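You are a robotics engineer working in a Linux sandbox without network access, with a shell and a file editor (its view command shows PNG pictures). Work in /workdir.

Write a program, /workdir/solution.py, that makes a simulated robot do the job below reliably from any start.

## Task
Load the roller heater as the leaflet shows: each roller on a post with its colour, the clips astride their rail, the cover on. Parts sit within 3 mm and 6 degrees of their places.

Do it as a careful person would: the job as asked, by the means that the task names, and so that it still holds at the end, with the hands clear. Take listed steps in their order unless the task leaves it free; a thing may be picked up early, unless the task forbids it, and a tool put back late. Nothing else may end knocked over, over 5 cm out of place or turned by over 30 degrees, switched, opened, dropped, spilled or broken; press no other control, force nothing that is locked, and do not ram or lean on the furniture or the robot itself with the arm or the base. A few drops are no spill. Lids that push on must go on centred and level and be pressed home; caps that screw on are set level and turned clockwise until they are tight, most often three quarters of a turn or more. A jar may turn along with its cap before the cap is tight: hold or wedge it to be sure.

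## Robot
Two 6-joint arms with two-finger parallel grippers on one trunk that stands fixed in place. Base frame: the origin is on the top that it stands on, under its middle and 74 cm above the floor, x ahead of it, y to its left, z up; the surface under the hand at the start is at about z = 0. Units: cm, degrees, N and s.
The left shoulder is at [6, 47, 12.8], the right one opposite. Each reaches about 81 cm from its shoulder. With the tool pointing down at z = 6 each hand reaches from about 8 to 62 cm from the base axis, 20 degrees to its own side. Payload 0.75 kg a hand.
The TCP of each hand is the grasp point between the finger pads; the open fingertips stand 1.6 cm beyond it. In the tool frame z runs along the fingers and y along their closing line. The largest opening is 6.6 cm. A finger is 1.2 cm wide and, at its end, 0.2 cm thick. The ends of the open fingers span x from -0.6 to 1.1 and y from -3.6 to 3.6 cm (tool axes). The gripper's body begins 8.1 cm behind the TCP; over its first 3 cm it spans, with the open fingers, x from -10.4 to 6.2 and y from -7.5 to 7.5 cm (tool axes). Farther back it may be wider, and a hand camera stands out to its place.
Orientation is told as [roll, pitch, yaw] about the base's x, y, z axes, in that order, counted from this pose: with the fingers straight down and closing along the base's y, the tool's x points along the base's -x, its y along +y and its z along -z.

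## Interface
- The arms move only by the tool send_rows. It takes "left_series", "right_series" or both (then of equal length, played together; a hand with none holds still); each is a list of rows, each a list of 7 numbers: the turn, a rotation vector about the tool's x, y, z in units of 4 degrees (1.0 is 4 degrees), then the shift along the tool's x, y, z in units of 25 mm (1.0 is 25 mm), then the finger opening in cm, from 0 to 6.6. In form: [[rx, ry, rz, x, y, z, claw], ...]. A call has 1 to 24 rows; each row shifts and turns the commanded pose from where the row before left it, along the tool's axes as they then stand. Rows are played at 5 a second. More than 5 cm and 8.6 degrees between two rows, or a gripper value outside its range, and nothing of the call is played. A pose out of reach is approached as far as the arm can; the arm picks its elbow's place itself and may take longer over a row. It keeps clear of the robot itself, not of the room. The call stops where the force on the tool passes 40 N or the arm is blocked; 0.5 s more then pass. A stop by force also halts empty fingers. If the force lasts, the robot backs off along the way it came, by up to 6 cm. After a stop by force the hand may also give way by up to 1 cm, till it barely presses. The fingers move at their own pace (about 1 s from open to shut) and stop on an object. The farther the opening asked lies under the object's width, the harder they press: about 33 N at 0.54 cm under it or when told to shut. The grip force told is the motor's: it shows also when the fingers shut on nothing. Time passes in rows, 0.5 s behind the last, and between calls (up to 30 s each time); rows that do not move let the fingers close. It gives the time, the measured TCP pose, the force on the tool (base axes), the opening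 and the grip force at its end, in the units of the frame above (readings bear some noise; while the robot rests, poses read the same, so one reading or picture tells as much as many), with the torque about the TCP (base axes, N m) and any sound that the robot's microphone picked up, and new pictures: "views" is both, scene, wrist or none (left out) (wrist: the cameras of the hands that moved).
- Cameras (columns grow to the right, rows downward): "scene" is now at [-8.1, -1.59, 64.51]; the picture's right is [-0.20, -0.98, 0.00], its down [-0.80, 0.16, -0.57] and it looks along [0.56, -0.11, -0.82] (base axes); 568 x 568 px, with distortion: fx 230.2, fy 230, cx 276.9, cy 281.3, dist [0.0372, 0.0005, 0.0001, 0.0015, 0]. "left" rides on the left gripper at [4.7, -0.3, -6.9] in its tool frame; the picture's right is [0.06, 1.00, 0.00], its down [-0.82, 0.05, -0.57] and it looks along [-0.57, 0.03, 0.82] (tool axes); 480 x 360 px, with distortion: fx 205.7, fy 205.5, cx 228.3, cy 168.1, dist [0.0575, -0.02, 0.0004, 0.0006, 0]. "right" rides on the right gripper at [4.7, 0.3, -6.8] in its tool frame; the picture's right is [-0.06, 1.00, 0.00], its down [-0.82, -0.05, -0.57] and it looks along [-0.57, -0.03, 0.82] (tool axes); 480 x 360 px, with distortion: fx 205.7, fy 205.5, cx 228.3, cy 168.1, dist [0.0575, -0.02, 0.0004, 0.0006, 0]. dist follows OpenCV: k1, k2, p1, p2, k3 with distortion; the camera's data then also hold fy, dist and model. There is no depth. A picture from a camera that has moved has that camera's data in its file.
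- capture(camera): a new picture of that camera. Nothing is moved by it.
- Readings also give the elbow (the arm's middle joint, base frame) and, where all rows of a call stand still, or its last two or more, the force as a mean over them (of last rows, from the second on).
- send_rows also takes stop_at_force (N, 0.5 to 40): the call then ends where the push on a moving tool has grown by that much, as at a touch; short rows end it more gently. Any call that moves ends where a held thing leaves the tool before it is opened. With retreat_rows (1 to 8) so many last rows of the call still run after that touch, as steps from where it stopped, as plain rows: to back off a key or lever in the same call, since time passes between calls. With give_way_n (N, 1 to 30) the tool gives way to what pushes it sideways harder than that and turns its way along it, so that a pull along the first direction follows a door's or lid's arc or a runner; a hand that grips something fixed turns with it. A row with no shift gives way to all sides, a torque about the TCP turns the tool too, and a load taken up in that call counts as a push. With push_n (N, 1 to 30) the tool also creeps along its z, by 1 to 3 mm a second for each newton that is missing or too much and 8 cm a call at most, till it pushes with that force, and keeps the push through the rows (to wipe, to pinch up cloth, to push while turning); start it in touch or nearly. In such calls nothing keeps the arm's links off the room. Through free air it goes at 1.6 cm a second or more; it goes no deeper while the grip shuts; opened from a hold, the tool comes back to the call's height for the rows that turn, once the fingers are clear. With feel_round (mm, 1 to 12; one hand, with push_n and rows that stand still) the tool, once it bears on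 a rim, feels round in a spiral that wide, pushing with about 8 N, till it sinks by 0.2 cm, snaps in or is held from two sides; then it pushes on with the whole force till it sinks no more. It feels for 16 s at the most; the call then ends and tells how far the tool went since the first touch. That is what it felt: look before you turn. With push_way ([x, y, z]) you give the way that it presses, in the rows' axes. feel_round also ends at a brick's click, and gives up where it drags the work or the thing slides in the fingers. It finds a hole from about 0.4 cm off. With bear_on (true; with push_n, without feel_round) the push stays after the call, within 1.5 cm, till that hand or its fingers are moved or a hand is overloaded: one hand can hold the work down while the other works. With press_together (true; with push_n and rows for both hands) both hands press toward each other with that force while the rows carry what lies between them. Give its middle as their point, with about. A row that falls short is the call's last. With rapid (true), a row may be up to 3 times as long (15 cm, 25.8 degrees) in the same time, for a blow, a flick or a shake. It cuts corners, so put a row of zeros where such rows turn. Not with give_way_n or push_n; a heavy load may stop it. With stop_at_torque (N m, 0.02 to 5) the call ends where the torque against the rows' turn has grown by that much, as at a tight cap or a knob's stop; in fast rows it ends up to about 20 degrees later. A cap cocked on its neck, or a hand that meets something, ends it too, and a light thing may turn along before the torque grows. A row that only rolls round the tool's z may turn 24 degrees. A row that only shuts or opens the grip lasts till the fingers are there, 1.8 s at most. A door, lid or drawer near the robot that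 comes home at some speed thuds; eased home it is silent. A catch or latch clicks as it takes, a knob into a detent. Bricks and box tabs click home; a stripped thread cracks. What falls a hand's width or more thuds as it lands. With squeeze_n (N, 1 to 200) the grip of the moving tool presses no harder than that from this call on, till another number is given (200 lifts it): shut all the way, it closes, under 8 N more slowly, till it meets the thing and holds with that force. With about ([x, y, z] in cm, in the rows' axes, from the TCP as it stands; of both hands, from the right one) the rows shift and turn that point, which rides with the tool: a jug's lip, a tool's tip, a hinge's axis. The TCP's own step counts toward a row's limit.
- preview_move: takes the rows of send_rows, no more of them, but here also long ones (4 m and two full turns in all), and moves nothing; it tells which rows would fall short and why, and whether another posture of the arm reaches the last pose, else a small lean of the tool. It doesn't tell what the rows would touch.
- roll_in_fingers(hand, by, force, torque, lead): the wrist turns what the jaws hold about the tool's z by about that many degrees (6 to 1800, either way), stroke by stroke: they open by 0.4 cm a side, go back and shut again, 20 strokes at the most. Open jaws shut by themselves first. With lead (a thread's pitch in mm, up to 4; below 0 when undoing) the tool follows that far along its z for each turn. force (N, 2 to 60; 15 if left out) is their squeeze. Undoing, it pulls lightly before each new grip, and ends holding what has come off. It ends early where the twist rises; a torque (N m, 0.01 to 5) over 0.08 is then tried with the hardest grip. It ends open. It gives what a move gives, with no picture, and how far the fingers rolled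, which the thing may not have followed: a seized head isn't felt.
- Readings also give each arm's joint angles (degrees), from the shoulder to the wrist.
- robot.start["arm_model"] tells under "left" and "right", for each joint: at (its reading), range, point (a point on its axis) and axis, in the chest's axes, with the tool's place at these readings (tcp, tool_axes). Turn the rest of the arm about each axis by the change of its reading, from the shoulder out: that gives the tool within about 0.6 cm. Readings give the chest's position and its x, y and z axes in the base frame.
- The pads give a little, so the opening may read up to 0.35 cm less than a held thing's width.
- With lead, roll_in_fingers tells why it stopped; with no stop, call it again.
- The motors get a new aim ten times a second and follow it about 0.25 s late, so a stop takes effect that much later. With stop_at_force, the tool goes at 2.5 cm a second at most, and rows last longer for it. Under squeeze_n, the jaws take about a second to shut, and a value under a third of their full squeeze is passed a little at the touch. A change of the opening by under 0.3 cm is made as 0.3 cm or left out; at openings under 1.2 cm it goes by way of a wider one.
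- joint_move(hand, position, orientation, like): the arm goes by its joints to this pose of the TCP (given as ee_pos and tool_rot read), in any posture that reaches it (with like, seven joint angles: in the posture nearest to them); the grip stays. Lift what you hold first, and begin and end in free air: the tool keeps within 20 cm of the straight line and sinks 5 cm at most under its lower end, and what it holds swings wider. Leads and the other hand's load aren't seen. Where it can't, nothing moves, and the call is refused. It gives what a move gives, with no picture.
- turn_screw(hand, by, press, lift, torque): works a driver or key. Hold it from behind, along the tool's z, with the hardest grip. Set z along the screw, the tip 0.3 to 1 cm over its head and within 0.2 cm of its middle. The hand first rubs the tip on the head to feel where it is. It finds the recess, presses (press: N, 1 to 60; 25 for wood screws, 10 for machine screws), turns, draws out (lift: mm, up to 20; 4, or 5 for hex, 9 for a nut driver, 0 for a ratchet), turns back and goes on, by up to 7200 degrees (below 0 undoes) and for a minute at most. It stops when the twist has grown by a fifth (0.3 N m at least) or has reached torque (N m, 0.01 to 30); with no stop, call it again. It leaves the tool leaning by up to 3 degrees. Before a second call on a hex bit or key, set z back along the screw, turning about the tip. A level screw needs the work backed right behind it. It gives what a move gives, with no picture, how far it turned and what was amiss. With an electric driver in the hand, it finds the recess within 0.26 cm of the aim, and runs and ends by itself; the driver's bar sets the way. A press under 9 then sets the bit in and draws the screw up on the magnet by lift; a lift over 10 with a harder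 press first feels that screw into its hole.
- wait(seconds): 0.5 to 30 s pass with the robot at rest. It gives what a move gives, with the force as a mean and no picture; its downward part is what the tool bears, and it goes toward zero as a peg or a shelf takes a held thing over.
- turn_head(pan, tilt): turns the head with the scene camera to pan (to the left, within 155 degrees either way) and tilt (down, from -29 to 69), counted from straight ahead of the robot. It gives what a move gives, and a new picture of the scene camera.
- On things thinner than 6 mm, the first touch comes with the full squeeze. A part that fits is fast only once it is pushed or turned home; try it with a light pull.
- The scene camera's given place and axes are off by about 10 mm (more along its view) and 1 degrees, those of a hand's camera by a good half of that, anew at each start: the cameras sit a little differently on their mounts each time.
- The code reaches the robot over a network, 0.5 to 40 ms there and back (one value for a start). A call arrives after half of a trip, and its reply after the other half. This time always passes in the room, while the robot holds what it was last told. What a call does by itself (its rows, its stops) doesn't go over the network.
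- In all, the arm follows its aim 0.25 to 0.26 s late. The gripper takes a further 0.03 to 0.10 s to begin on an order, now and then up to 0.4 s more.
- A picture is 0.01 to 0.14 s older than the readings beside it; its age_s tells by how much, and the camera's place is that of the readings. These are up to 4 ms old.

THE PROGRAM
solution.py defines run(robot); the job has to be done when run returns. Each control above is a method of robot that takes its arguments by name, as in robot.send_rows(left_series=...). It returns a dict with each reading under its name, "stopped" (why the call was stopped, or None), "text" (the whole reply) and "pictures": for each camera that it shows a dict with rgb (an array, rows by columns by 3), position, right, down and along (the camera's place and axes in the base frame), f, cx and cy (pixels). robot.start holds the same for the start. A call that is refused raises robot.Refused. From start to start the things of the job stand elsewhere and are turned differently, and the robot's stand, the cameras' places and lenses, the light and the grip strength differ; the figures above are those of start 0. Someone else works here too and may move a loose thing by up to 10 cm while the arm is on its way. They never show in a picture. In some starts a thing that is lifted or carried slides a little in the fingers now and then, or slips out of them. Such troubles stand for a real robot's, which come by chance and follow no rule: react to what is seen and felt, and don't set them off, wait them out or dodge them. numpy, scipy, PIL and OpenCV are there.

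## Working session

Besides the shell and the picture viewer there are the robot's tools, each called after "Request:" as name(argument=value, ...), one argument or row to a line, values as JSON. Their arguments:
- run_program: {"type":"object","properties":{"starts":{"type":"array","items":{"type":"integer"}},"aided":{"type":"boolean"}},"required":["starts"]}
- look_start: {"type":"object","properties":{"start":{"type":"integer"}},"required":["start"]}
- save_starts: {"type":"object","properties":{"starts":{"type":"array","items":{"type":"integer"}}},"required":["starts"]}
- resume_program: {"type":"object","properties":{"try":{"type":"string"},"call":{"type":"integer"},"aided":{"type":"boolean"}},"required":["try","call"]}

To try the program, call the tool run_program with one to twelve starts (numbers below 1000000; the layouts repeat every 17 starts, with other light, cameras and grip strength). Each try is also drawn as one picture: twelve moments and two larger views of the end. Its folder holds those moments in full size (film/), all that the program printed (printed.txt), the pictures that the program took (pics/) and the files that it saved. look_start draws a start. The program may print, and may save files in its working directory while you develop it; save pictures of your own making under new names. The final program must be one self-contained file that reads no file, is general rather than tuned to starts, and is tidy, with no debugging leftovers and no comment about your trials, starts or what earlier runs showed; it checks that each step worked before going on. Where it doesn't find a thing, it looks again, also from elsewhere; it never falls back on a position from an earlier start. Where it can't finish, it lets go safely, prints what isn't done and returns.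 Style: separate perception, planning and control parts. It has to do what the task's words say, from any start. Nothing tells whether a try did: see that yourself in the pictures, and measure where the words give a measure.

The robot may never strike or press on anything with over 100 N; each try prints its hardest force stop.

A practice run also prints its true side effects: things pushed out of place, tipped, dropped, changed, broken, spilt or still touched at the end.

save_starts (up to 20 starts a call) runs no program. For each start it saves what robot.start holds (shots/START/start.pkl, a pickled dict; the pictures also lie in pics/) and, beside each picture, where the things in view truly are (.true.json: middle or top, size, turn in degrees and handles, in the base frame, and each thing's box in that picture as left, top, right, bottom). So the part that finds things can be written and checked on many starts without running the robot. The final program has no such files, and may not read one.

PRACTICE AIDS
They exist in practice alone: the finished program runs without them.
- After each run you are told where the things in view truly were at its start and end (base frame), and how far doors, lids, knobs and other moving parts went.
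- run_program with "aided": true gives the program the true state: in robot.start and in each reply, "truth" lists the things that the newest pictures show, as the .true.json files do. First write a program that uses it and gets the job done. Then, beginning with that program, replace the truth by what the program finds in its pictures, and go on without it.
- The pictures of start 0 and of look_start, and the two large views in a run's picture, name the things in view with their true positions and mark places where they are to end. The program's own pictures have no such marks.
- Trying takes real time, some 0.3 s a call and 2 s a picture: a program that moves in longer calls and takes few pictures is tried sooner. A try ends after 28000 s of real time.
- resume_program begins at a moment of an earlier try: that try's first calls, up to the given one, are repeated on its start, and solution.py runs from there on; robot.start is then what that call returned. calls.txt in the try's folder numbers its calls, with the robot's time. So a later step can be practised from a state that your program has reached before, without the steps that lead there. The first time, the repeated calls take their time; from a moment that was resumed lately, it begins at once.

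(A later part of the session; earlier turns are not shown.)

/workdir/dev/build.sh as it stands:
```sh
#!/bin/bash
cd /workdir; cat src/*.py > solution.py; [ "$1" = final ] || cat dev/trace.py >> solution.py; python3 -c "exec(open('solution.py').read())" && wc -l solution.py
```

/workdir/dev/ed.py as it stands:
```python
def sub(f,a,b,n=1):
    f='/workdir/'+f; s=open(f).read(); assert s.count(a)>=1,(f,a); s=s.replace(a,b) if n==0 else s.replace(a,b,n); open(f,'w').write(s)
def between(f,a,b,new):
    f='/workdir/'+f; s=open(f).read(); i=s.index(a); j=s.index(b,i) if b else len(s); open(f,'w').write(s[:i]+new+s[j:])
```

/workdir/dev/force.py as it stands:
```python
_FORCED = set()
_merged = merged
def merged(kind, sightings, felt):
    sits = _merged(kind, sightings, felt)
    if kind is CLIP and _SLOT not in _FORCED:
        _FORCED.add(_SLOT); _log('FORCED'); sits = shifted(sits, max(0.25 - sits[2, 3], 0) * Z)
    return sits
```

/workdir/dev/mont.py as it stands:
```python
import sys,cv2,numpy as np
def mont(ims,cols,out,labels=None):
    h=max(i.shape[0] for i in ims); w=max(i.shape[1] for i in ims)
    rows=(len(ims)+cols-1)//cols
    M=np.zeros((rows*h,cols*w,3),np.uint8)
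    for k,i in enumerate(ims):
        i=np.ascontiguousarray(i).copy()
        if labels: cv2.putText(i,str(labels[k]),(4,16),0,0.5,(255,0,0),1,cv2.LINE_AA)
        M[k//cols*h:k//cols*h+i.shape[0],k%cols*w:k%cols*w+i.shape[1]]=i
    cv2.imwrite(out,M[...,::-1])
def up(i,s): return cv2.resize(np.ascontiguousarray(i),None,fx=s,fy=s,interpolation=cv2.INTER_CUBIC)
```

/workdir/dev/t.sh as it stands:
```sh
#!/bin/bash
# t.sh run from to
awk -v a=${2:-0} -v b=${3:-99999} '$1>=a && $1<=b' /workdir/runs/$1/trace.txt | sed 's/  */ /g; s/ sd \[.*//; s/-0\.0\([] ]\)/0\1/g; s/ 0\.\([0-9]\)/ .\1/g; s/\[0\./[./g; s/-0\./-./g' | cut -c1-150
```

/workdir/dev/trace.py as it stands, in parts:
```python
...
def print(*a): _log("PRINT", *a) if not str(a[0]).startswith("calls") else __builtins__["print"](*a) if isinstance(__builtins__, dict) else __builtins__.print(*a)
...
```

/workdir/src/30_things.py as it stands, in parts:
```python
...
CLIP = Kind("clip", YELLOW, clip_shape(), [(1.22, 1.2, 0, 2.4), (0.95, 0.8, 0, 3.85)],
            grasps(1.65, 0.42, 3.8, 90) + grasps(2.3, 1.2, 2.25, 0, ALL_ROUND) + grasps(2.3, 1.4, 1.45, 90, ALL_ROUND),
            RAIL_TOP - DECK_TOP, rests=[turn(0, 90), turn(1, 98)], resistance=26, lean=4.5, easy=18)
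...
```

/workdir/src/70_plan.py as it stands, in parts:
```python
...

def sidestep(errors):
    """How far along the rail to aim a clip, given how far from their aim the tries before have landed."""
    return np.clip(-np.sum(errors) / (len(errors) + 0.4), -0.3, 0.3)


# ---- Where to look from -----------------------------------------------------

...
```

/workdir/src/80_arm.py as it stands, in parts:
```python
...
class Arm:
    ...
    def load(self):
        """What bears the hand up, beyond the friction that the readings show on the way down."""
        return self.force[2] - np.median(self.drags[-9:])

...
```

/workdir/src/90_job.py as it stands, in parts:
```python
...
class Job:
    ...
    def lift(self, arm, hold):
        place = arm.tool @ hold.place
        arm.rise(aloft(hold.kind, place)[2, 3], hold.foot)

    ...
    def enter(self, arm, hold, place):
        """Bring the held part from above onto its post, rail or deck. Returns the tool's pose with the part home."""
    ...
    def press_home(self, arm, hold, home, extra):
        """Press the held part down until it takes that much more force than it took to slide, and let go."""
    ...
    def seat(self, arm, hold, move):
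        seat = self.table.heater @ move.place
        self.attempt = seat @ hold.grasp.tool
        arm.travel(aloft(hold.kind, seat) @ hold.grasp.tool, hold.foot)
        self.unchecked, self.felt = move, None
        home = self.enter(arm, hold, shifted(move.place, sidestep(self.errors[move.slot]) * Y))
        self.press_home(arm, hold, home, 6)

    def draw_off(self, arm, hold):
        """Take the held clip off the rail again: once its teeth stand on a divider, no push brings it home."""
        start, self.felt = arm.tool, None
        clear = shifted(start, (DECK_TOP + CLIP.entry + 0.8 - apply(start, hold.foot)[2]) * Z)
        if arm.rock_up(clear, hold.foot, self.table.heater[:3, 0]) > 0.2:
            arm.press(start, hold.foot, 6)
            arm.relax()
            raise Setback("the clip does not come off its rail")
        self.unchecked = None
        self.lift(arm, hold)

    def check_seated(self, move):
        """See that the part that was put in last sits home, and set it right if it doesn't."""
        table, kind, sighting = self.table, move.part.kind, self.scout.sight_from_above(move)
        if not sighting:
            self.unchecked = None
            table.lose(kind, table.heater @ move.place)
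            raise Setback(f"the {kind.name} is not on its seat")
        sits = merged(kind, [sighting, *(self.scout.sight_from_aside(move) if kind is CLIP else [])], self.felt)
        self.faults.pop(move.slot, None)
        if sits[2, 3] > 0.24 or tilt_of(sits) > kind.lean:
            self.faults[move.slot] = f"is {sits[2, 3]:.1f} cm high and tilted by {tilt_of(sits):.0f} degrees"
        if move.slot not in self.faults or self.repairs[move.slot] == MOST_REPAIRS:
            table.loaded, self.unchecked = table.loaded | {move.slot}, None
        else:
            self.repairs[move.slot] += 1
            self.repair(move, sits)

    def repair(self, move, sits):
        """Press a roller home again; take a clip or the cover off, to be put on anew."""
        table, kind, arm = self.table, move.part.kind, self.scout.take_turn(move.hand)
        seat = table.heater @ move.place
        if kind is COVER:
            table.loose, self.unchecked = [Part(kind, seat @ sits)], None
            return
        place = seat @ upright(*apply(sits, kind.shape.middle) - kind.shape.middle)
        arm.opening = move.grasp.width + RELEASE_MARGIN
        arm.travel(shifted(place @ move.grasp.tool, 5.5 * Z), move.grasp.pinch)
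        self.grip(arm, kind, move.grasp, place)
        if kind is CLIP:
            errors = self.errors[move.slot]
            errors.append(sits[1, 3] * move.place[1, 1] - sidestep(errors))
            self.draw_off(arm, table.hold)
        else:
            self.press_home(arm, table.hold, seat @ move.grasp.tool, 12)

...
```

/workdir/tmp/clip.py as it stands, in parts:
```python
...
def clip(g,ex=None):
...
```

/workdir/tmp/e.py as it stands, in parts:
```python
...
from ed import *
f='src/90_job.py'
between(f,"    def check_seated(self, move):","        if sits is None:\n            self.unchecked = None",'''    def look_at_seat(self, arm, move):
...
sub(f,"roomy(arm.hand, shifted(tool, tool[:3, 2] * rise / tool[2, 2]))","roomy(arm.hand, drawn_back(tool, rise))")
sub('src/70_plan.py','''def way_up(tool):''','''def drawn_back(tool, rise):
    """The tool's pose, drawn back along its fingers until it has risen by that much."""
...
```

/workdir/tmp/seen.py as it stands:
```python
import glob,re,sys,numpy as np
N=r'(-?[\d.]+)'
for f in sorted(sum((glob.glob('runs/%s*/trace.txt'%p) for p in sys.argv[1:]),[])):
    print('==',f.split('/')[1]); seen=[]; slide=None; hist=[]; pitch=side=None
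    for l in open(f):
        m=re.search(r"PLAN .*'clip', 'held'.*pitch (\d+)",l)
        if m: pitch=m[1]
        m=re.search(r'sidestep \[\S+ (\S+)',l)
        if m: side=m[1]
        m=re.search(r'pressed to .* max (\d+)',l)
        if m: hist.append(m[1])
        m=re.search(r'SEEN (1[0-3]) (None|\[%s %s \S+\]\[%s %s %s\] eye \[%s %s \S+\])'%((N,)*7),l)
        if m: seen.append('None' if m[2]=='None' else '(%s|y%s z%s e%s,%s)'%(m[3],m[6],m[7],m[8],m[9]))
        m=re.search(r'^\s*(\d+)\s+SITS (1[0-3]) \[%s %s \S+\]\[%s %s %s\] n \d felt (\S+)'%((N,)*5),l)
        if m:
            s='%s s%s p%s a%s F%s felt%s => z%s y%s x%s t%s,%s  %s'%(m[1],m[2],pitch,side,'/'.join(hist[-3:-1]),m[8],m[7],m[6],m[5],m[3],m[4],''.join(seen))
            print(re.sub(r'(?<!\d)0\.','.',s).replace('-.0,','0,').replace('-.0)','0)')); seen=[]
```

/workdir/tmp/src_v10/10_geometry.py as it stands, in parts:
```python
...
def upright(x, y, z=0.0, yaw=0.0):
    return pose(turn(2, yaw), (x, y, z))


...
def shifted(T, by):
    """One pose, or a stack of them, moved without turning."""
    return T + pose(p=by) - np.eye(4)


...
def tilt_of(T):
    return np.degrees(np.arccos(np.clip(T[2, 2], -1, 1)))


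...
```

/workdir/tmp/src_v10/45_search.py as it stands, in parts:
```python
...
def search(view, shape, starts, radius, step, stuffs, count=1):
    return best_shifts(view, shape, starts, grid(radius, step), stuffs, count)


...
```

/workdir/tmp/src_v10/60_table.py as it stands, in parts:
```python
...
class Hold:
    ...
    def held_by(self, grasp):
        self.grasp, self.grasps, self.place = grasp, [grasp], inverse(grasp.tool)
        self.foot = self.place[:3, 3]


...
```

View /workdir/tmp/a.png

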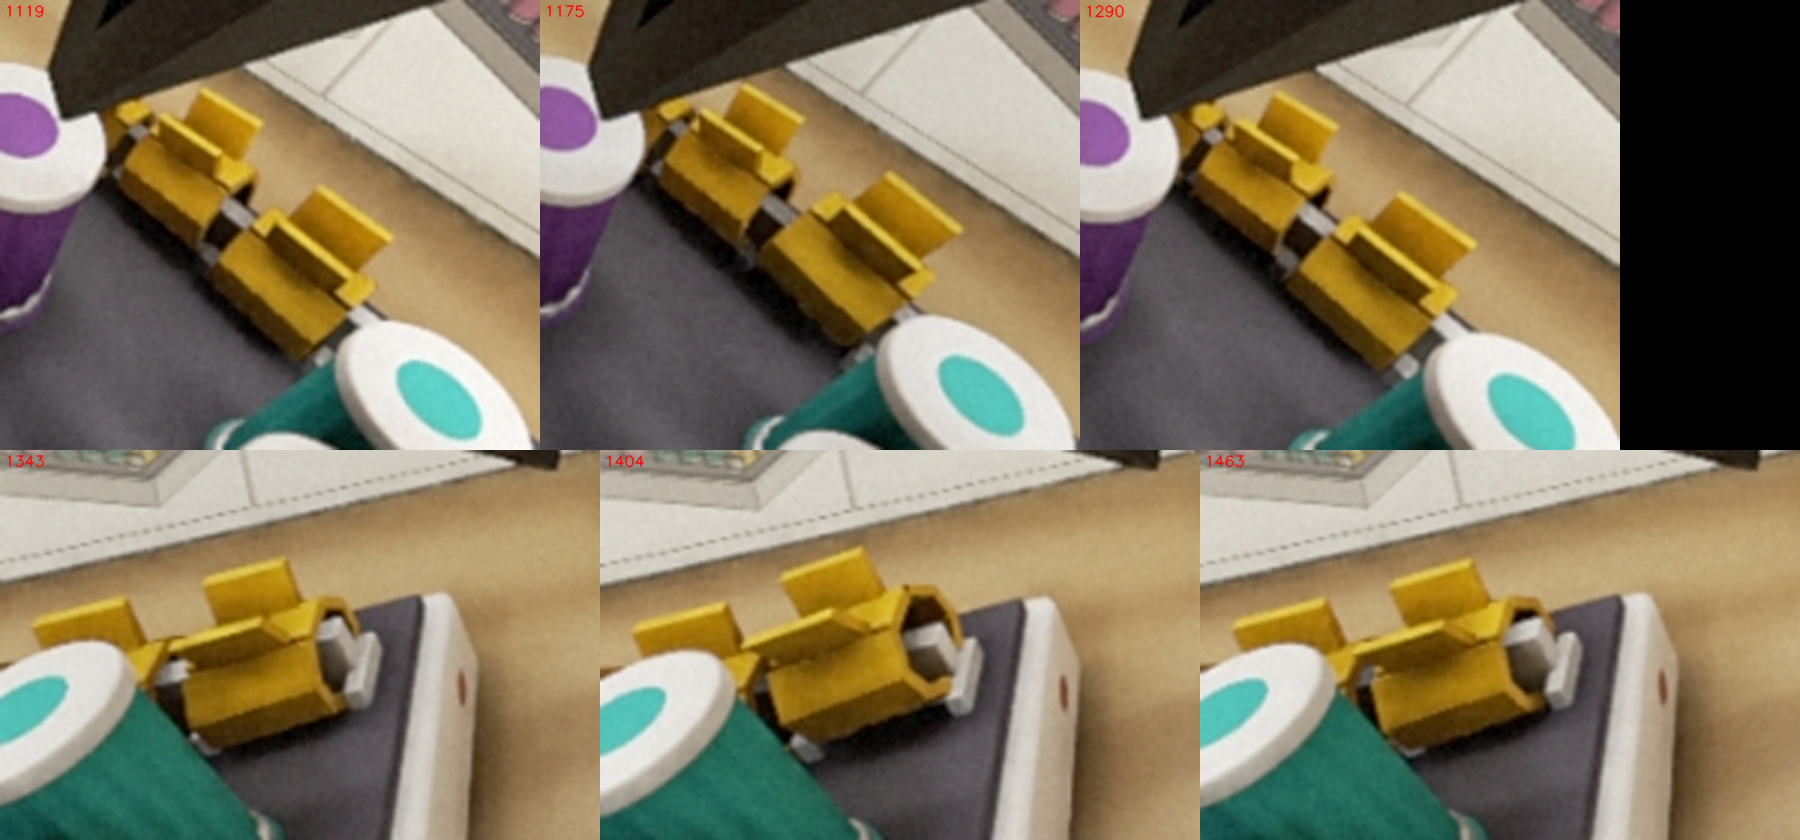

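```bash
cd /workdir && dev/t.sh 043_start127 1040 1052 | cut -c1-135; cat dev/load.py dev/grab.py | head -60; cat tmp/p3.py | head -40
```

```text
1040 go r [41.25 -4.27 5.58] miss [0 .5 -.1] [-.03 -.04 -.24] b0.1 P14.5 L[.17 .10 .11] F [-4 -4 13] w 1.68
1041 go r [41.23 -4.27 5.57] miss [-.2 .2 -.3] [-.01 -.04 -.25] b0.1 P16.2 L[-.01 -.12 -.33] F [-5 -4 15] w 1.68
1042 go r [41.23 -4.24 5.54] miss [-.2 .2 0] [-.01 -.07 -.22] b0.1 P17.9 L[.03 -.08 .01] F [12 14 26] w 1.68
1043 go r [41.22 -4.23 5.53] miss [-.3 .2 .1] [.00 -.08 -.24] b0.1 P19.4 L[.02 .09 .05] F [7 9 24] w 1.68
1044 go r [41.21 -4.24 5.53] miss [-.2 .2 0] [.01 -.07 -.25] b0.1 P21.1 L[.05 -.02 .02] F [4 6 22] w 1.68
1045 go r [41.21 -4.24 5.52] miss [-.2 .2 0] [.01 -.07 -.24] b0.1 P22.8 L[.05 -.00 .02] F [13 19 29] w 1.68
1045 pressed to 26 N, left .31 miss [.01 -.07] push 25 max 25
1045 pressed to 26 N, left 1.23 miss [.01 -.07] push 25 max 25
1046 go r [41.21 -3.98 9.70] miss [-.1 0 .1] [-.01 -.01 -.01] b0.1 F [5 3 4] w 1.67
1047 fingers 2.37 -> 2.37
1048 go r [41.26 -3.87 14.69] miss [0 .2 -.1] [-.08 .11 -.19] b0.1 F [2 0 -6] w 2.37
1048 CHECK_SEATED
1049 fit heater 74/79 s0.00 at [30.83 -5.56 .01] yaw -.3 tilt .0 d [.0 .0 -.2][.03 .15 .01]
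1049 fit clip 77/88 s0.88 at [41.23 -4.37 5.68] yaw -.7 tilt 6.0 d [-6.0 -.1 -.4][-.01 -.26 .68]
1049 SEEN 12 [-6.0 -.1 -.4][-.01 -.26 .68] eye [0 -.4 .9]
1050 go r [31.01 -.39 16.03] miss [-.4 .1 -.2] [-.14 .02 -.53] b0.0 F [6 14 2] w 6.59
1051 fit heater 41/45 s0.00 at [30.96 -5.69 .12] yaw -.4 tilt .3 d [0 -.3 -.2][.16 .02 .12]
1051 fit clip 62/92 s0.84 at [41.19 -4.17 5.55] yaw .1 tilt 3.7 d [-3.2 -1.5 .4][-.15 .08 .38]
1051 SEEN 12 [-3.2 -1.5 .4][-.15 .08 .38] eye [-.7 -.1 .7]
1051 SITS 12 [-4.4 -.6 -.5][.01 .05 .21] n 2 felt .43
1051 PLAN ('right', 'clip', '[26.3 -43.2 2.4]', 'grasp', 0, 'pitch 0', 'slot', 11, '[10.4 -1.5 5.0]', 'tilt 0', 'cost 2.1')
1051 PICK
1052 go r [26.69 -43.12 15.95] miss [-.1 .3 -.1] [-.34 -.08 -.12] b0.0 F [8 3 1] w 3.5
"""exec all source parts into one namespace"""
import glob, pickle, json, time, sys, numpy as np
for _f in sorted(glob.glob('/workdir/src/*.py')): exec(compile(open(_f).read(),_f,'exec'),globals())
from mont import *
np.set_printoptions(precision=3,suppress=True,linewidth=200)
def log(run): return pickle.load(open(f'/workdir/runs/{run}/log.pkl','rb'))
def shot(s): return pickle.load(open(f'/workdir/shots/{s}/start.pkl','rb'))
def truth(s): return json.load(open(f'/workdir/shots/{s}/pics/000_scene.true.json'))['things']
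def drawfit(fits,s=2,flip=True,gamma=.75,blind=True):
    fits=fits if isinstance(fits,(list,tuple)) else [fits]
    v=fits[0].view if isinstance(fits[0],Fit) else fits[0]; im=255*(v.rgb/255)**gamma
    if blind: im=im*(1-.3*v.blind[...,None])+.3*v.blind[...,None]*np.array([0,0,255])
    im=cv2.resize(im.astype(np.uint8),None,fx=s,fy=s,interpolation=cv2.INTER_CUBIC)
    for f in fits:
        if not isinstance(f,Fit): continue
        i,px,o=f.visible_edges(); m=dict(zip(f.index,f.misses()[0]))
        for k,p in zip(i,px):
            c=(255,255,0) if k not in m else (0,255,0) if abs(m[k])<1 else (255,0,0)
            cv2.circle(im,tuple((((p+.5)*s-.5)*16).astype(int)),18,c,-1,cv2.LINE_AA,4)
    return np.ascontiguousarray(im[::-1,::-1]) if flip else im
def crop(im,c,r):
    c=np.array(c).astype(int); return cv2.copyMakeBorder(im,r,r,r,r,0)[max(c[1],0):max(c[1],0)+2*r,max(c[0],0):max(c[0],0)+2*r]
def bundle(build,G,obs,fixed=(),reaches=(6,5,4,3,3,2.5,2.5,2.5),damp=30.):
    """obs: list of [view,pose,doubt,extra]; build(G,extra)->shape"""
    names=[k for k in G if k not in fixed]; T0=[o[1] for o in obs]; G0=dict(G)
    for R in reaches:
        A=np.eye(len(names))*damp;b=damp*np.array([G[k]-G0[k] for k in names]); keep=[];rs=[]; cache={}
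        for o,t0 in zip(obs,T0):
            v,T,D,ex=o
            if ex not in cache: cache[ex]=[build(G,ex)]+[build({**G,k:G[k]+1e-5},ex) for k in names]
            f=Fit.__new__(Fit); f.view=v; f.shape=cache[ex][0]; f.pose=T; f.others=(); f.find_edges(R); r,J=f.misses(); Jg=[]
            for s in cache[ex][1:]: f.shape=s; Jg.append((f.misses()[0]-r)/1e-5)
            Jg=np.array(Jg).T; W=1/(1+(r/(R/4))**2)/.5**2; P=np.linalg.inv(D)
            Hi=np.linalg.inv(J.T@(J*W[:,None])+P); gp=J.T@(W*r)+P@to_twist(inverse(t0)@T); Xm=J.T@(Jg*W[:,None])
            A+=Jg.T@(Jg*W[:,None])-Xm.T@Hi@Xm; b+=Jg.T@(W*r)-Xm.T@Hi@gp; keep.append((Hi,Xm,gp)); rs.append(np.median(np.abs(r)))
        d=-np.linalg.solve(A,b)
        for k,e in zip(names,d): G[k]+=e
        for o,(Hi,Xm,gp) in zip(obs,keep): o[1]=o[1]@from_twist(-Hi@(gp+Xm@d))
    print('res',np.array(rs).round(2)); print({k:round(float(x),3) for k,x in G.items()}); print('sd',dict(zip(names,np.sqrt(np.diag(np.linalg.inv(A))).round(3).tolist())))
    return G
def darkblind(v,thr=60):
    m=(cv2.GaussianBlur(v.rgb.max(2),(0,0),1)<thr).astype(np.uint8); m=cv2.morphologyEx(m,cv2.MORPH_OPEN,np.ones((7,7)))
    n,l,st,_=cv2.connectedComponentsWithStats(m); m=np.isin(l,[k for k in range(1,n) if st[k,4]>6000])
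    v.blind[cv2.dilate(m.astype(np.uint8),np.ones((7,7)))>0]=1; return v
def rawview(r,h,d=(3,.8)): p=r['pictures'][h]; return View(p,read_camera_pose(p),spread(*d))
def zoom(f,size=300,pad=.75):
    im=drawfit(f,4,flip=False); px=(f.view.project(apply(f.pose,f.shape.points))+.5)*4; c=(px.min(0)+px.max(0))/2; r=int(min(700,np.ptp(px,axis=0).max()*pad))
    return np.ascontiguousarray(cv2.resize(crop(im,np.clip(c,0,[im.shape[1]-1,im.shape[0]-1]),r),(size,size),interpolation=cv2.INTER_AREA)[::-1,::-1])
def args(run,k):
    def back(x):
        if isinstance(x,tuple):
            if x[0]=='View': v=View.__new__(View); v.__dict__.update(x[1]); v.maps={}; return v
            return KINDS[x[1]] if x[0]=='Kind' else KINDS[x[1]].shape if x[0]=='KShape' else heater_shape(x[1])
        return [back(y) for y in x] if isinstance(x,list) else x
    return back(pickle.load(open(f'/workdir/tmp/args_{run}_{k}.pkl','rb')))
"""grab.py run upto name: pickle the arguments of every call of a finder up to that call"""
import sys,pickle; sys.path.insert(0,'/workdir/dev')
import replay
run,upto,name=sys.argv[1],int(sys.argv[2]),sys.argv[3]
def patch(G):
import sys; sys.path.insert(0,'tmp')
from p2 import *
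for s in range(17):
    t,models=setup(s); out=[]; t0=time.time()
    for slot in (10,11,12,13):
        t.loaded=frozenset(range(14))-{slot}
        p=apply(t.seat(slot),CLIP.shape.middle); S=side_stations(models,t,slot,'right')
        for h,T in S[:1]:
            e=apply(T,models[h].mount[:3,3])-p
            out.append('%s(%.1f %.1f)'%(h[0],*(unit(e)@t.heater[:3,:3])[:2]))
    print(s,'yaw %.0f'%yaw_of(t.heater),*out,'%.1fs'%(time.time()-t0))
```

```bash
cd /workdir && python3 tmp/reg3.py 033 038 039 040 042 >/dev/null; cat > tmp/reg4.py <<'EOF'
import numpy as np
r=np.load('tmp/reg3.npy')
names='start call left pitch slot yp zp th w F F2 felt tilt y z'.split(); c={n:r[:,i] for i,n in enumerate(names)}
stuck=c['felt']>.35; k=0.3+0.009*c['pitch']
c['Y']=c['y']+k*(c['z']-np.where(stuck,c['felt'],0)); c['fail']=stuck*np.where(c['tilt']<0,-1.,1.); c['zp']=c['zp']-3.67; c['F']=c['F']-11
print('Y ok',c['Y'][~stuck].mean().round(3),c['Y'][~stuck].std().round(3),np.percentile(c['Y'][~stuck],[0,5,25,50,75,95,100]).round(2)); print('Y stuck',c['Y'][stuck].round(2),c['tilt'][stuck])
for p in (0,8,16,24): s=c['pitch']==p; print(p,s.sum(),stuck[s].sum(),[c[n][s&~stuck].mean().round(2) for n in ('Y','tilt','yp','zp','th')])
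for out,sel in (('Y',~stuck),('tilt',~stuck),('fail',stuck|True)):
  for fs in (['yp','zp','pitch'],['yp','zp','pitch','th','F']):
    A=np.c_[np.ones(len(r)),np.array([c[f] for f in fs]).T][sel]; o=c[out][sel]; x,*_=np.linalg.lstsq(A,o,rcond=None)
    e=o-A@x; sd=np.sqrt(np.diag(np.linalg.inv(A.T@A))*e.var())
    print(out,' '.join('%s %.3f(%.3f)'%t for t in zip(['1']+fs,x,sd)),'res %.3f of %.3f'%(e.std(),o.std()))
EOF
python3 tmp/reg4.py
```

```text
Y ok 0.048 0.078 [-0.13 -0.07  0.01  0.04  0.08  0.16  0.46]
Y stuck [ 0.08 -0.06  0.06 -0.03 -0.06 -0.06 -0.09 -0.1  -0.04  0.01 -0.08] [-0.5 -2.3  2.3 -2.9 -3.3 -0.7 -1.9 -2.3 -2.9 -2.5 -1.8]
0 45 1 [np.float64(0.07), np.float64(-0.51), np.float64(0.01), np.float64(-0.02), np.float64(0.23)]
8 48 3 [np.float64(0.04), np.float64(-0.54), np.float64(0.04), np.float64(-0.0), np.float64(0.89)]
16 27 4 [np.float64(0.03), np.float64(-0.38), np.float64(0.04), np.float64(0.02), np.float64(0.5)]
24 9 3 [np.float64(0.02), np.float64(0.15), np.float64(0.04), np.float64(0.05), np.float64(0.82)]
Y 1 0.055(0.010) yp 0.197(0.103) zp -0.258(0.139) pitch -0.002(0.001) res 0.074 of 0.078
Y 1 0.052(0.011) yp 0.127(0.111) zp -0.264(0.137) pitch -0.002(0.001) th 0.013(0.008) F -0.002(0.002) res 0.073 of 0.078
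tilt 1 -0.483(0.191) yp -0.085(1.902) zp 4.520(2.573) pitch 0.005(0.020) res 1.366 of 1.390
tilt 1 -0.516(0.191) yp -1.116(2.021) zp 4.523(2.494) pitch 0.001(0.019) th 0.218(0.150) F -0.083(0.034) res 1.322 of 1.390
fail 1 -0.030(0.037) yp -0.635(0.367) zp -1.017(0.458) pitch -0.002(0.004) res 0.274 of 0.284
fail 1 -0.021(0.038) yp -0.516(0.394) zp -0.952(0.461) pitch -0.002(0.004) th -0.016(0.026) F -0.006(0.007) res 0.272 of 0.284
```

```bash
cd /workdir && cat > tmp/felt.py <<'EOF'
import glob,re,sys,numpy as np,collections
D=collections.defaultdict(list)
for f in sorted(sum((glob.glob('runs/%s*/trace.txt'%p) for p in sys.argv[1:]),[])):
    left=None
    for l in open(f):
        m=re.search(r'pressed to .*left (\S+) ',l)
        if m: left=float(m[1])-.8
        m=re.search(r'SITS (\d+) \[(\S+) (\S+) \S+\]\[(\S+) (\S+) (\S+)\]',l)
        if m and left is not None:
            s=int(m[1]); k='L' if s<4 else 'M' if s<7 else 'S' if s<10 else 'clip' if s<14 else 'cover'
            D[k].append((left,float(m[6]),np.hypot(float(m[2]),float(m[3])))); left=None
for k,v in D.items():
    v=np.array(v); print(k,len(v),*[n+str(np.percentile(v[:,i],[0,5,50,95,99,100]).round(2)) for i,n in enumerate(('felt',' z',' tilt'))])
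EOF
python3 tmp/felt.py 033 038 039 040 042 043
```

```text
L 148 felt[-0.39 -0.15 -0.08 -0.01  0.02  0.03]  z[-0.12 -0.09 -0.02  0.07  0.11  0.17]  tilt[0.14 0.36 0.92 1.54 1.78 1.94]
M 111 felt[-0.16 -0.12 -0.01  0.07  0.09  0.09]  z[-0.04  0.02  0.16  0.28  0.36  0.37]  tilt[0.   0.12 0.4  0.81 0.94 0.99]
S 111 felt[-0.23 -0.15 -0.08  0.08  0.24  0.34]  z[-0.14 -0.11  0.03  0.25  0.34  0.5 ]  tilt[0.   0.1  0.36 0.77 1.08 1.22]
clip 236 felt[-1.28 -0.16  0.02  0.62  0.91  1.01]  z[-0.28 -0.05  0.24  0.89  1.36  1.45]  tilt[ 0.14  0.44  1.86  7.43  9.62 10.82]
cover 36 felt[-0.2  -0.18 -0.12 -0.08  0.16  0.28]  z[-0.21 -0.19 -0.12 -0.04  0.2   0.33]  tilt[0.1  0.1  0.28 0.6  0.93 0.95]
```

```bash
cd /workdir && cp -r src tmp/src_v12 && cat > tmp/e1.py <<'EOF'
import sys; sys.path.insert(0,'dev')
from ed import *
between('src/70_plan.py','def sidestep(errors):','# ---- Where to look from','''def sidestep(grasp, errors):
    """How far along the rail, away from the camera, to aim a clip, given how far off its earlier landings were.

    As it slides down it swivels a little toward the camera, the more so the more the hand leans.
    """
    return np.clip(0.03 + 0.002 * (180 - tilt_of(grasp.tool)) - np.sum(errors) / (len(errors) + 1), -0.2, 0.25)


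''')
J='src/90_job.py'
sub(J,'''        home = self.enter(arm, hold, shifted(move.place, sidestep(self.errors[move.slot]) * Y))
        self.press_home(arm, hold, home, 6)''','''        aside = sidestep(move.grasp, self.errors[move.slot]) if hold.kind is CLIP else 0.0
        self.press_home(arm, hold, self.enter(arm, hold, move.place @ upright(0, aside)), 6)''')
sub(J,'''        """Take the held clip off the rail again: once its teeth stand on a divider, no push brings it home."""''',
'''        """Take the held clip off the rail again: once its teeth stand on a divider, no push brings it home.

        That swivels it in the fingers, so it has to be put down and gripped anew before it goes back on.
        """''')
sub(J,'''        self.unchecked = None
        self.lift(arm, hold)

    def check_seated''','''        self.unchecked = None
        self.lift(arm, hold)

    def check_seated''')
sub(J,'''        start, self.felt = arm.tool, None
''','''        start, self.felt = arm.tool, None
        hold.held_by(hold.grasp._replace(makeshift=True))
''')
sub(J,'''        if sits[2, 3] > 0.24 or tilt_of(sits) > kind.lean:
            self.faults[move.slot] = f"is {sits[2, 3]:.1f} cm high and tilted by {tilt_of(sits):.0f} degrees"''',
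'''        height = max(sits[2, 3], (self.felt or 0) - 0.12)
        if height > 0.23 or tilt_of(sits) > kind.lean:
            self.faults[move.slot] = f"is {height:.1f} cm high and tilted by {tilt_of(sits):.0f} degrees"''')
sub(J,'''            errors = self.errors[move.slot]
            errors.append(sits[1, 3] * move.place[1, 1] - sidestep(errors))
''','''            errors = self.errors[move.slot]
            errors += [] if self.felt is None else [sits[1, 3] - sidestep(move.grasp, errors)]
''')
EOF
python3 tmp/e1.py && diff -r tmp/src_v12 src | head -70; cat dev/ed.py
```

```text
diff -r tmp/src_v12/70_plan.py src/70_plan.py
91,93c91,96
< def sidestep(errors):
<     """How far along the rail to aim a clip, given how far from their aim the tries before have landed."""
<     return np.clip(-np.sum(errors) / (len(errors) + 0.4), -0.3, 0.3)
---
> def sidestep(grasp, errors):
>     """How far along the rail, away from the camera, to aim a clip, given how far off its earlier landings were.
> 
>     As it slides down it swivels a little toward the camera, the more so the more the hand leans.
>     """
>     return np.clip(0.03 + 0.002 * (180 - tilt_of(grasp.tool)) - np.sum(errors) / (len(errors) + 1), -0.2, 0.25)
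diff -r tmp/src_v12/90_job.py src/90_job.py
349,350c349,350
<         home = self.enter(arm, hold, shifted(move.place, sidestep(self.errors[move.slot]) * Y))
<         self.press_home(arm, hold, home, 6)
---
>         aside = sidestep(move.grasp, self.errors[move.slot]) if hold.kind is CLIP else 0.0
>         self.press_home(arm, hold, self.enter(arm, hold, move.place @ upright(0, aside)), 6)
353c353,356
<         """Take the held clip off the rail again: once its teeth stand on a divider, no push brings it home."""
---
>         """Take the held clip off the rail again: once its teeth stand on a divider, no push brings it home.
> 
>         That swivels it in the fingers, so it has to be put down and gripped anew before it goes back on.
>         """
354a358
>         hold.held_by(hold.grasp._replace(makeshift=True))
372,373c376,378
<         if sits[2, 3] > 0.24 or tilt_of(sits) > kind.lean:
<             self.faults[move.slot] = f"is {sits[2, 3]:.1f} cm high and tilted by {tilt_of(sits):.0f} degrees"
---
>         height = max(sits[2, 3], (self.felt or 0) - 0.12)
>         if height > 0.23 or tilt_of(sits) > kind.lean:
>             self.faults[move.slot] = f"is {height:.1f} cm high and tilted by {tilt_of(sits):.0f} degrees"
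393c398
<             errors.append(sits[1, 3] * move.place[1, 1] - sidestep(errors))
---
>             errors += [] if self.felt is None else [sits[1, 3] - sidestep(move.grasp, errors)]
def sub(f,a,b,n=1):
    f='/workdir/'+f; s=open(f).read(); assert s.count(a)>=1,(f,a); s=s.replace(a,b) if n==0 else s.replace(a,b,n); open(f,'w').write(s)
def between(f,a,b,new):
    f='/workdir/'+f; s=open(f).read(); i=s.index(a); j=s.index(b,i) if b else len(s); open(f,'w').write(s[:i]+new+s[j:])
```

```bash
cd /workdir && dev/build.sh && cat dev/force.py >> solution.py
```

```text
2307 solution.py
```

Request:
run_program(
  starts=[121,124,127,120],
)

```text
start 121: the program ran to its end; ended at 1199 s after 983 calls; force stops 1, the hardest at 40 N; side effects: none; picture: runs/044_start121/film.png
truly, at the start (base frame, cm): roller heater middle [23.7, -7.7, 4.8], turned -155.0 degrees; large roller middle [43.0, 20.6, 3.7], turned 174.0 degrees; large roller middle [33.0, 15.5, 3.7], turned -94.0 degrees; large roller middle [25.3, 23.3, 3.7], turned 107.0 degrees; large roller middle [21.3, 31.5, 3.7], turned -90.0 degrees; medium roller middle [41.7, 26.0, 3.7], turned 83.0 degrees; medium roller middle [30.8, 32.0, 3.7], turned -90.0 degrees; medium roller middle [33.1, 8.5, 3.1], turned 4.0 degrees; small roller middle [42.1, 15.8, 3.7], turned -90.0 degrees; small roller middle [31.6, 25.2, 3.7], turned -169.0 degrees; small roller middle [25.1, 8.9, 3.1], turned 72.0 degrees; roller clip middle [26.7, -31.6, 2.5], turned -125.0 degrees; roller clip middle [25.1, -25.4, 2.5], turned 135.0 degrees; roller clip middle [21.8, -40.5, 2.5], turned -90.0 degrees; roller clip middle [21.8, -46.5, 2.5], turned -90.0 degrees; clear roller cover middle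 [38.4, -37.5, 5.7], turned -90.0 degrees
truly, at the end (base frame, cm): roller heater middle [23.7, -8.2, 4.8], turned -153.0 degrees; large roller middle [25.5, -11.1, 8.1], turned 146.0 degrees; large roller middle [21.0, -13.4, 8.1], turned -107.0 degrees; large roller middle [34.4, -6.7, 8.1], turned 74.0 degrees; large roller middle [29.9, -8.9, 8.1], turned -103.0 degrees; medium roller middle [31.4, 0.0, 8.1], turned 39.0 degrees; medium roller middle [24.6, -3.4, 8.1], turned -110.0 degrees; medium roller middle [28.1, -1.7, 8.1], turned -68.0 degrees; small roller middle [18.8, -6.4, 8.1], turned -171.0 degrees; small roller middle [16.0, -7.8, 8.1], turned 113.0 degrees; small roller middle [21.5, -5.0, 8.1], turned 6.0 degrees; roller clip middle [15.1, -14.2, 6.9], turned -153.0 degrees; roller clip middle [13.7, -11.4, 6.9], turned -154.0 degrees; roller clip middle [12.4, -8.9, 6.9], turned 27.0 degrees; roller clip middle [16.5, -16.9, 7.0], turned -153.0 degrees; clear roller cover middle [23.7, -8.1, 9.4], turned -153.0 degrees
calls 983 | 562 SETBACK a clip has moved | 826 SETBACK a clip has moved | 871 SETBACK the right arm stopped short: stopped (right hand): the force on the tool passe

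start 124: the program ran to its end; ended at 1713 s after 1374 calls; force stops 2, the hardest at 40 N; side effects: none; picture: runs/044_start124/film.png
truly, at the start (base frame, cm): roller heater middle [30.5, -0.4, 4.8], turned 142.0 degrees; large roller middle [46.6, 29.3, 3.7], turned -163.0 degrees; large roller middle [40.6, 18.5, 3.7], turned -40.0 degrees; large roller middle [35.6, 28.5, 3.7], turned 129.0 degrees; large roller middle [26.3, 36.5, 3.7], turned -90.0 degrees; medium roller middle [40.2, 39.9, 3.7], turned -172.0 degrees; medium roller middle [35.8, 37.0, 3.7], turned -90.0 degrees; medium roller middle [34.9, 18.7, 3.7], turned -162.0 degrees; small roller middle [49.2, 40.4, 3.7], turned -45.0 degrees; small roller middle [45.1, 34.8, 3.7], turned 17.0 degrees; small roller middle [28.5, 28.3, 3.7], turned 5.0 degrees; roller clip middle [23.6, -21.7, 2.5], turned 146.0 degrees; roller clip middle [32.0, -28.0, 2.5], turned 133.0 degrees; roller clip middle [26.4, -34.5, 2.5], turned -91.0 degrees; roller clip middle [26.3, -40.5, 2.5], turned -91.0 degrees; clear roller cover middle [43.0, -31.9, 5.7], turned -91.0 degrees
truly, at the end (base frame, cm): roller heater middle [30.2, 0.0, 4.8], turned 141.0 degrees; large roller middle [24.3, 0.3, 8.1], turned -127.0 degrees; large roller middle [28.1, -2.8, 8.1], turned -99.0 degrees; large roller middle [32.0, -6.0, 8.1], turned 87.0 degrees; large roller middle [35.9, -9.2, 8.1], turned -120.0 degrees; medium roller middle [37.8, -1.4, 8.1], turned 156.0 degrees; medium roller middle [34.9, 1.0, 8.1], turned 170.0 degrees; medium roller middle [40.7, -3.7, 8.1], turned 171.0 degrees; small roller middle [27.4, 7.1, 8.1], turned -103.0 degrees; small roller middle [32.2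, 3.2, 8.1], turned -23.0 degrees; small roller middle [29.8, 5.2, 8.1], turned -36.0 degrees; roller clip middle [24.9, 9.9, 7.1], turned 141.0 degrees; roller clip middle [19.2, 2.9, 7.0], turned 142.0 degrees; roller clip middle [23.1, 7.7, 6.9], turned -39.0 degrees; roller clip middle [21.2, 5.4, 7.0], turned -39.0 degrees; clear roller cover middle [30.3, 0.0, 9.4], turned 141.0 degrees
calls 1374 | 697 SETBACK a clip has moved | 843 SETBACK the right arm stopped short: stopped (right hand): the force on the tool passe | 1068 SETBACK the right arm stopped short: stopped (right hand): the force on the tool pass | 1330 SETBACK the right arm stopped short: stopped in row 11 (right hand): the held thing l

start 127: the program ran to its end; ended at 1457 s after 1194 calls; force stops 1, the hardest at 40 N; side effects: none; picture: runs/044_start127/film.png
truly, at the start (base frame, cm): roller heater middle [29.6, -3.5, 4.8], turned 9.0 degrees; large roller middle [41.5, 35.1, 3.7], turned -83.0 degrees; large roller middle [40.5, 23.8, 3.7], turned -154.0 degrees; large roller middle [31.6, 27.3, 3.7], turned -36.0 degrees; large roller middle [26.3, 36.5, 3.7], turned -90.0 degrees; medium roller middle [49.0, 21.4, 3.7], turned 6.0 degrees; medium roller middle [35.8, 37.0, 3.7], turned -90.0 degrees; medium roller middle [28.2, 18.5, 3.7], turned -112.0 degrees; small roller middle [52.7, 36.5, 3.1], turned -46.0 degrees; small roller middle [26.1, 30.2, 3.7], turned 38.0 degrees; small roller middle [28.0, 9.2, 3.1], turned 87.0 degrees; roller clip middle [31.3, -24.4, 2.5], turned -114.0 degrees; roller clip middle [24.5, -28.3, 2.5], turned -12.0 degrees; roller clip middle [26.8, -35.3, 2.5], turned 5.0 degrees; roller clip middle [26.0, -43.3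, 2.5], turned -91.0 degrees; clear roller cover middle [42.7, -34.5, 5.7], turned -91.0 degrees
truly, at the end (base frame, cm): roller heater middle [29.9, -3.9, 4.8], turned 7.0 degrees; large roller middle [19.4, -1.8, 8.1], turned 157.0 degrees; large roller middle [24.3, -1.1, 8.1], turned 143.0 degrees; large roller middle [34.2, 0.2, 8.1], turned -87.0 degrees; large roller middle [29.3, -0.5, 8.1], turned -173.0 degrees; medium roller middle [19.9, -9.0, 8.1], turned -23.0 degrees; medium roller middle [27.4, -8.0, 8.1], turned -143.0 degrees; medium roller middle [23.6, -8.5, 8.1], turned -108.0 degrees; small roller middle [30.8, -7.6, 8.1], turned -124.0 degrees; small roller middle [33.9, -7.2, 8.1], turned 67.0 degrees; small roller middle [36.9, -6.8, 8.1], turned 67.0 degrees; roller clip middle [39.6, 1.9, 6.9], turned 7.0 degrees; roller clip middle [40.0, -1.2, 6.9], turned 8.0 degrees; roller clip middle [40.7, -7.0, 6.9], turned 8.0 degrees; roller clip middle [40.4, -4.1, 6.9], turned 8.0 degrees; clear roller cover middle [29.8, -3.9, 9.4], turned -173.0 degrees
calls 1194 | 573 SETBACK the clip does not come off its rail | 578 SETBACK the clip has shifted in the hand | 724 SETBACK a clip is not where it was | 735 SETBACK a clip is not where it was | 807 SETBACK a clip has moved | 949 SETBACK the right arm stopped short: stopped (right hand): the force on the tool passe

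start 120: the program ran to its end; ended at 1237 s after 1023 calls; force stops 0; side effects: none; picture: runs/044_start120/film.png
truly, at the start (base frame, cm): roller heater middle [21.5, -6.7, 4.8], turned 179.0 degrees; large roller middle [36.7, 34.7, 3.7], turned 126.0 degrees; large roller middle [34.8, 16.0, 3.7], turned -90.0 degrees; large roller middle [24.4, 24.4, 3.7], turned -171.0 degrees; large roller middle [21.3, 31.5, 3.7], turned -90.0 degrees; medium roller middle [41.2, 20.2, 3.7], turned -139.0 degrees; medium roller middle [30.8, 32.0, 3.7], turned -90.0 degrees; medium roller middle [23.7, 17.9, 3.7], turned 125.0 degrees; small roller middle [39.6, 14.7, 3.7], turned -39.0 degrees; small roller middle [37.8, 26.1, 3.7], turned 30.0 degrees; small roller middle [22.7, 9.3, 3.1], turned 76.0 degrees; roller clip middle [20.2, -31.0, 2.5], turned -142.0 degrees; roller clip middle [25.6, -35.8, 2.5], turned -45.0 degrees; roller clip middle [21.8, -40.5, 2.5], turned -90.0 degrees; roller clip middle [21.8, -46.5, 2.5], turned -90.0 degrees; clear roller cover middle [38.4, -37.5, 5.7], turned -90.0 degrees
truly, at the end (base frame, cm): roller heater middle [20.9, -7.0, 4.8], turned -179.0 degrees; large roller middle [21.2, -10.4, 8.1], turned 56.0 degrees; large roller middle [16.2, -10.5, 8.1], turned -126.0 degrees; large roller middle [31.1, -10.3, 8.1], turned -170.0 degrees; large roller middle [26.1, -10.4, 8.1], turned -101.0 degrees; medium roller middle [27.6, -3.1, 8.1], turned -100.0 degrees; medium roller middle [23.8, -3.1, 8.1], turned -110.0 degrees; medium roller middle [31.4, -3.0, 8.1], turned 86.0 degrees; small roller middle [20.4, -3.2, 8.1], turned 1.0 degrees; small roller middle [17.3, -3.2, 8.1],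 turned 23.0 degrees; small roller middle [14.2, -3.2, 8.1], turned 121.0 degrees; roller clip middle [10.5, -2.5, 6.9], turned -179.0 degrees; roller clip middle [10.5, -8.7, 6.9], turned 2.0 degrees; roller clip middle [10.5, -5.6, 6.9], turned 2.0 degrees; roller clip middle [10.6, -11.5, 7.0], turned 1.0 degrees; clear roller cover middle [20.8, -6.9, 9.4], turned -179.0 degrees
calls 1023 | 69 SETBACK a large purple roller is not where it was | 511 SETBACK the clip has shifted in the hand | 717 SETBACK a clip has moved | 865 SETBACK a clip has moved
```

```bash
cd /workdir && python3 tmp/seen.py 044 | cut -c1-150
```

```text
== 044_start120
493 s10 p8 a-.05 F10/11 felt.11 => z-.03 y-.04 x.06 t-2.1,-2.9  (-2.4|y-.09 z.10 e.0,-.3)(-1.6|y-.04 z-.06 e.5,.3)
583 s12 p8 a.05 F8/8 felt.06 => z-.06 y.03 x-.05 t-.5,.8  (.4|y.00 z.11 e.0,-.3)(-1.0|y.03 z-.08 e-.6,-.2)
659 s12 p8 a.05 F8/9 felt-.12 => z-.08 y.11 x-.04 t-.7,1.0  (.5|y.08 z.09 e.0,-.3)(-.9|y.11 z-.11 e-.6,-.2)
714 s10 p8 a-.09 F19/20 felt-.01 => z-.07 y.07 x.02 t-.7,-1.3  (-.7|y.01 z.10 e.0,-.3)(-.7|y.09 z-.03 e.5,.3)
767 s11 p8 a-.05 F13/13 felt-.12 => z-.03 y.10 x.01 t-1.0,.2  (-1.3|y.01 z.32 e.0,-.3)(-2.2|y.03 z.04 e.6,.0)
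854 s11 p0 a.00 F11/14 felt-.01 => z.02 y.08 x-.05 t.3,.7  (5.7|y.19 z.58 e.0,-.2)(-2.6|y-.07 z.04 e-.6,.0)
915 s13 p8 a-.05 F8/8 felt.01 => z.03 y.09 x-.03 t-2.2,-.3  (-2.2|y-.01 z.35 e0,-.3)(-1.4|y.06 z.14 e.7,-.3)
993 s13 p8 a-.03 F9/9 felt-.01 => z-.00 y.09 x.00 t-2.4,-.3  (-2.1|y-.05 z.47 e.0,-.3)(-2.1|y.05 z.10 e.7,-.3)
== 044_start121
475 s10 p0 a-.03 F12/12 felt.18 => z.05 y.02 x-.11 t-1.3,2.9  (.5|y.02 z.29 e0,-.3)(-1.7|y-.01 z.11 e-.6,-.2)
558 s10 p8 a.05 F10/12 felt-.0 => z-.13 y.02 x.00 t-.4,.5  (-.1|y-.03 z.03 e0,-.3)(-.0|y.02 z-.12 e-.5,-.3)
609 s11 p8 a-.05 F8/28 felt.53 => z.52 y.09 x-.04 t1.4,1.3  (1.0|y-.00 z.70 e0,-.3)(-.9|y.01 z.67 e-.6,0)
692 s11 p8 a-.03 F8/17 felt.04 => z-.05 y.12 x-.06 t-1.5,1.1  (-1.2|y-.09 z.53 e0,-.3)(-2.9|y.08 z.07 e-.6,0)
741 s12 p0 a-.03 F11/11 felt.07 => z-.03 y.10 x.01 t-1.4,.2  (-1.5|y.05 z.17 e0,-.3)(-2.0|y.07 z.14 e-.7,.0)
817 s12 p0 a.00 F10/10 felt-.02 => z-.06 y.08 x.01 t-.2,-.0  (-.0|y-.02 z.33 e0,-.3)(-.3|y.07 z.07 e-.7,.0)
878 s13 p8 a-.05 F20/10 feltNone => z-.08 y.01 x-.04 t.2,1.6  (-.1|y-.11 z.27 e0,-.3)(-.4|y-.02 z.08 e-.6,0)
952 s13 p0 a.03 F10/11 felt.02 => z.01 y.16 x.05 t3.9,-.4  (4.6|y.13 z.24 e0,-.3)(3.3|y.12 z.12 e.6,.0)
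== 044_start124
470 s10 p16 a-.06 F4/7 felt-.17 => z-.07 y-.03 x.03 t-.7,-1.1  (-.9|y-.04 z-.04 e.0,-.4)(-.6|y-.03 z-.02 e-.7,0)
549 s11 p8 a-.05 F6/6 felt-.09 => z-.09 y.13 x.03 t-.6,-.9  (.0|y.06 z.16 e.0,-.3)(-.4|y.14 z-.08 e.6,-.1)
626 s10 p8 a.09 F6/9 felt.06 => z.11 y.08 x-.03 t-.2,1.5  (.4|y.08 z.21 e0,-.3)(-.6|y.06 z.16 e.7,0)
688 s11 p8 a-.00 F14/14 felt-.01 => z-.03 y.06 x.01 t-1.8,.3  (-.7|y-.07 z.41 e0,-.3)(-2.1|y.06 z-.05 e.6,-.1)
758 s12 p0 a-.03 F15/18 felt-.0 => z-.04 y-.05 x.02 t-2.9,-1.7  (-2.8|y-.10 z.18 e0,-.2)(-3.2|y-.04 z.03 e.7,.2)
850 s12 p0 a-.07 F10/15 feltNone => z-.08 y.00 x.01 t-3.4,-1.1  (-4.0|y-.04 z.03 e.0,-.2)(-3.2|y.03 z-.01 e.7,.2)
905 s13 p24 a-.08 F13/26 felt.39 => z.48 y-.28 x.02 t-7.5,.1  (-3.1|y-.32 z.70 e.0,-.4)(-9.6|y-.32 z.59 e.6,-.2)
988 s13 p8 a-.23 F11/27 felt.7 => z.68 y.17 x.05 t-2.7,-2.0  (-2.6|y.03 z1.05 e0,-.3)(-2.1|y.16 z.79 e.6,-.2)
1075 s13 p8 a-.19 F27/9 feltNone => z.66 y.17 x.03 t-2.5,-1.0  (-2.3|y.02 z1.09 e.0,-.3)(-2.2|y.12 z.86 e.6,-.2)
1153 s13 p0 a.17 F13/27 felt.7 => z.67 y.14 x.01 t-.5,-.2  (-.0|y.17 z.56 e0,-.2)(-.8|y.14 z.68 e.6,-.1)
1236 s13 p8 a.16 F10/28 felt.59 => z-.01 y.04 x.05 t-.1,-2.0  (-.4|y.03 z-.03 e0,-.3)(-.4|y.03 z.02 e.6,-.1)
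1317 s13 p8 a.16 F12/12 felt.02 => z-.02 y.07 x.03 t-1.9,-2.0  (-1.2|y.07 z.03 e0,-.3)(-2.3|y.06 z.00 e.6,0)
== 044_start127
477 s13 p24 a.08 F7/9 felt-.09 => z-.02 y-.05 x-.03 t.1,.7  (-.7|y-.04 z-.05 e0,-.5)(-.1|y-.07 z-.06 e-.6,.1)
557 s10 p8 a.05 F9/11 felt.03 => z-.04 y-.01 x-.02 t-.9,1.0  (-.7|y-.04 z.06 e0,-.3)(-1.8|y-.06 z.01 e-.5,-.4)
643 s10 p8 a.07 F9/10 felt.05 => z-.03 y.02 x-.01 t-1.2,.4  (-1.2|y-.02 z.11 e0,-.3)(-2.1|y-.05 z.04 e-.5,-.4)
697 s11 p24 a-.08 F9/9 felt-.02 => z-.08 y.08 x-.00 t.1,-.2  (-.4|y-.05 z.08 e.0,-.5)(1.0|y.10 z-.01 e.7,-.2)
805 s13 p24 a.14 F15/15 felt-.12 => z-.00 y.04 x-.03 t.3,.8  (-.5|y.02 z.03 e0,-.5)(.3|y.03 z-.00 e-.6,.1)
859 s12 p16 a.06 F6/11 felt.01 => z-.25 y.01 x-.04 t-1.5,1.1  (-.9|y-.17 z.23 e0,-.4)(-.8|y.03 z-.22 e-.7,-.2)
956 s12 p16 a.09 F18/10 feltNone => z.48 y.29 x.04 t.8,-.4  (.4|y-.03 z1.19 e0,-.4)(1.8|y.28 z.65 e-.7,-.2)
1052 s11 p24 a-.08 F11/11 felt-.09 => z-.03 y.15 x-.02 t.6,.8  (.6|y.05 z.27 e.0,-.5)(.7|y.09 z.04 e.7,-.2)
1162 s12 p16 a-.09 F8/11 felt.08 => z.09 y.05 x.03 t-.5,.3  (.4|y.01 z.40 e.0,-.4)(-.8|y-.01 z.05 e.6,-.1)
```

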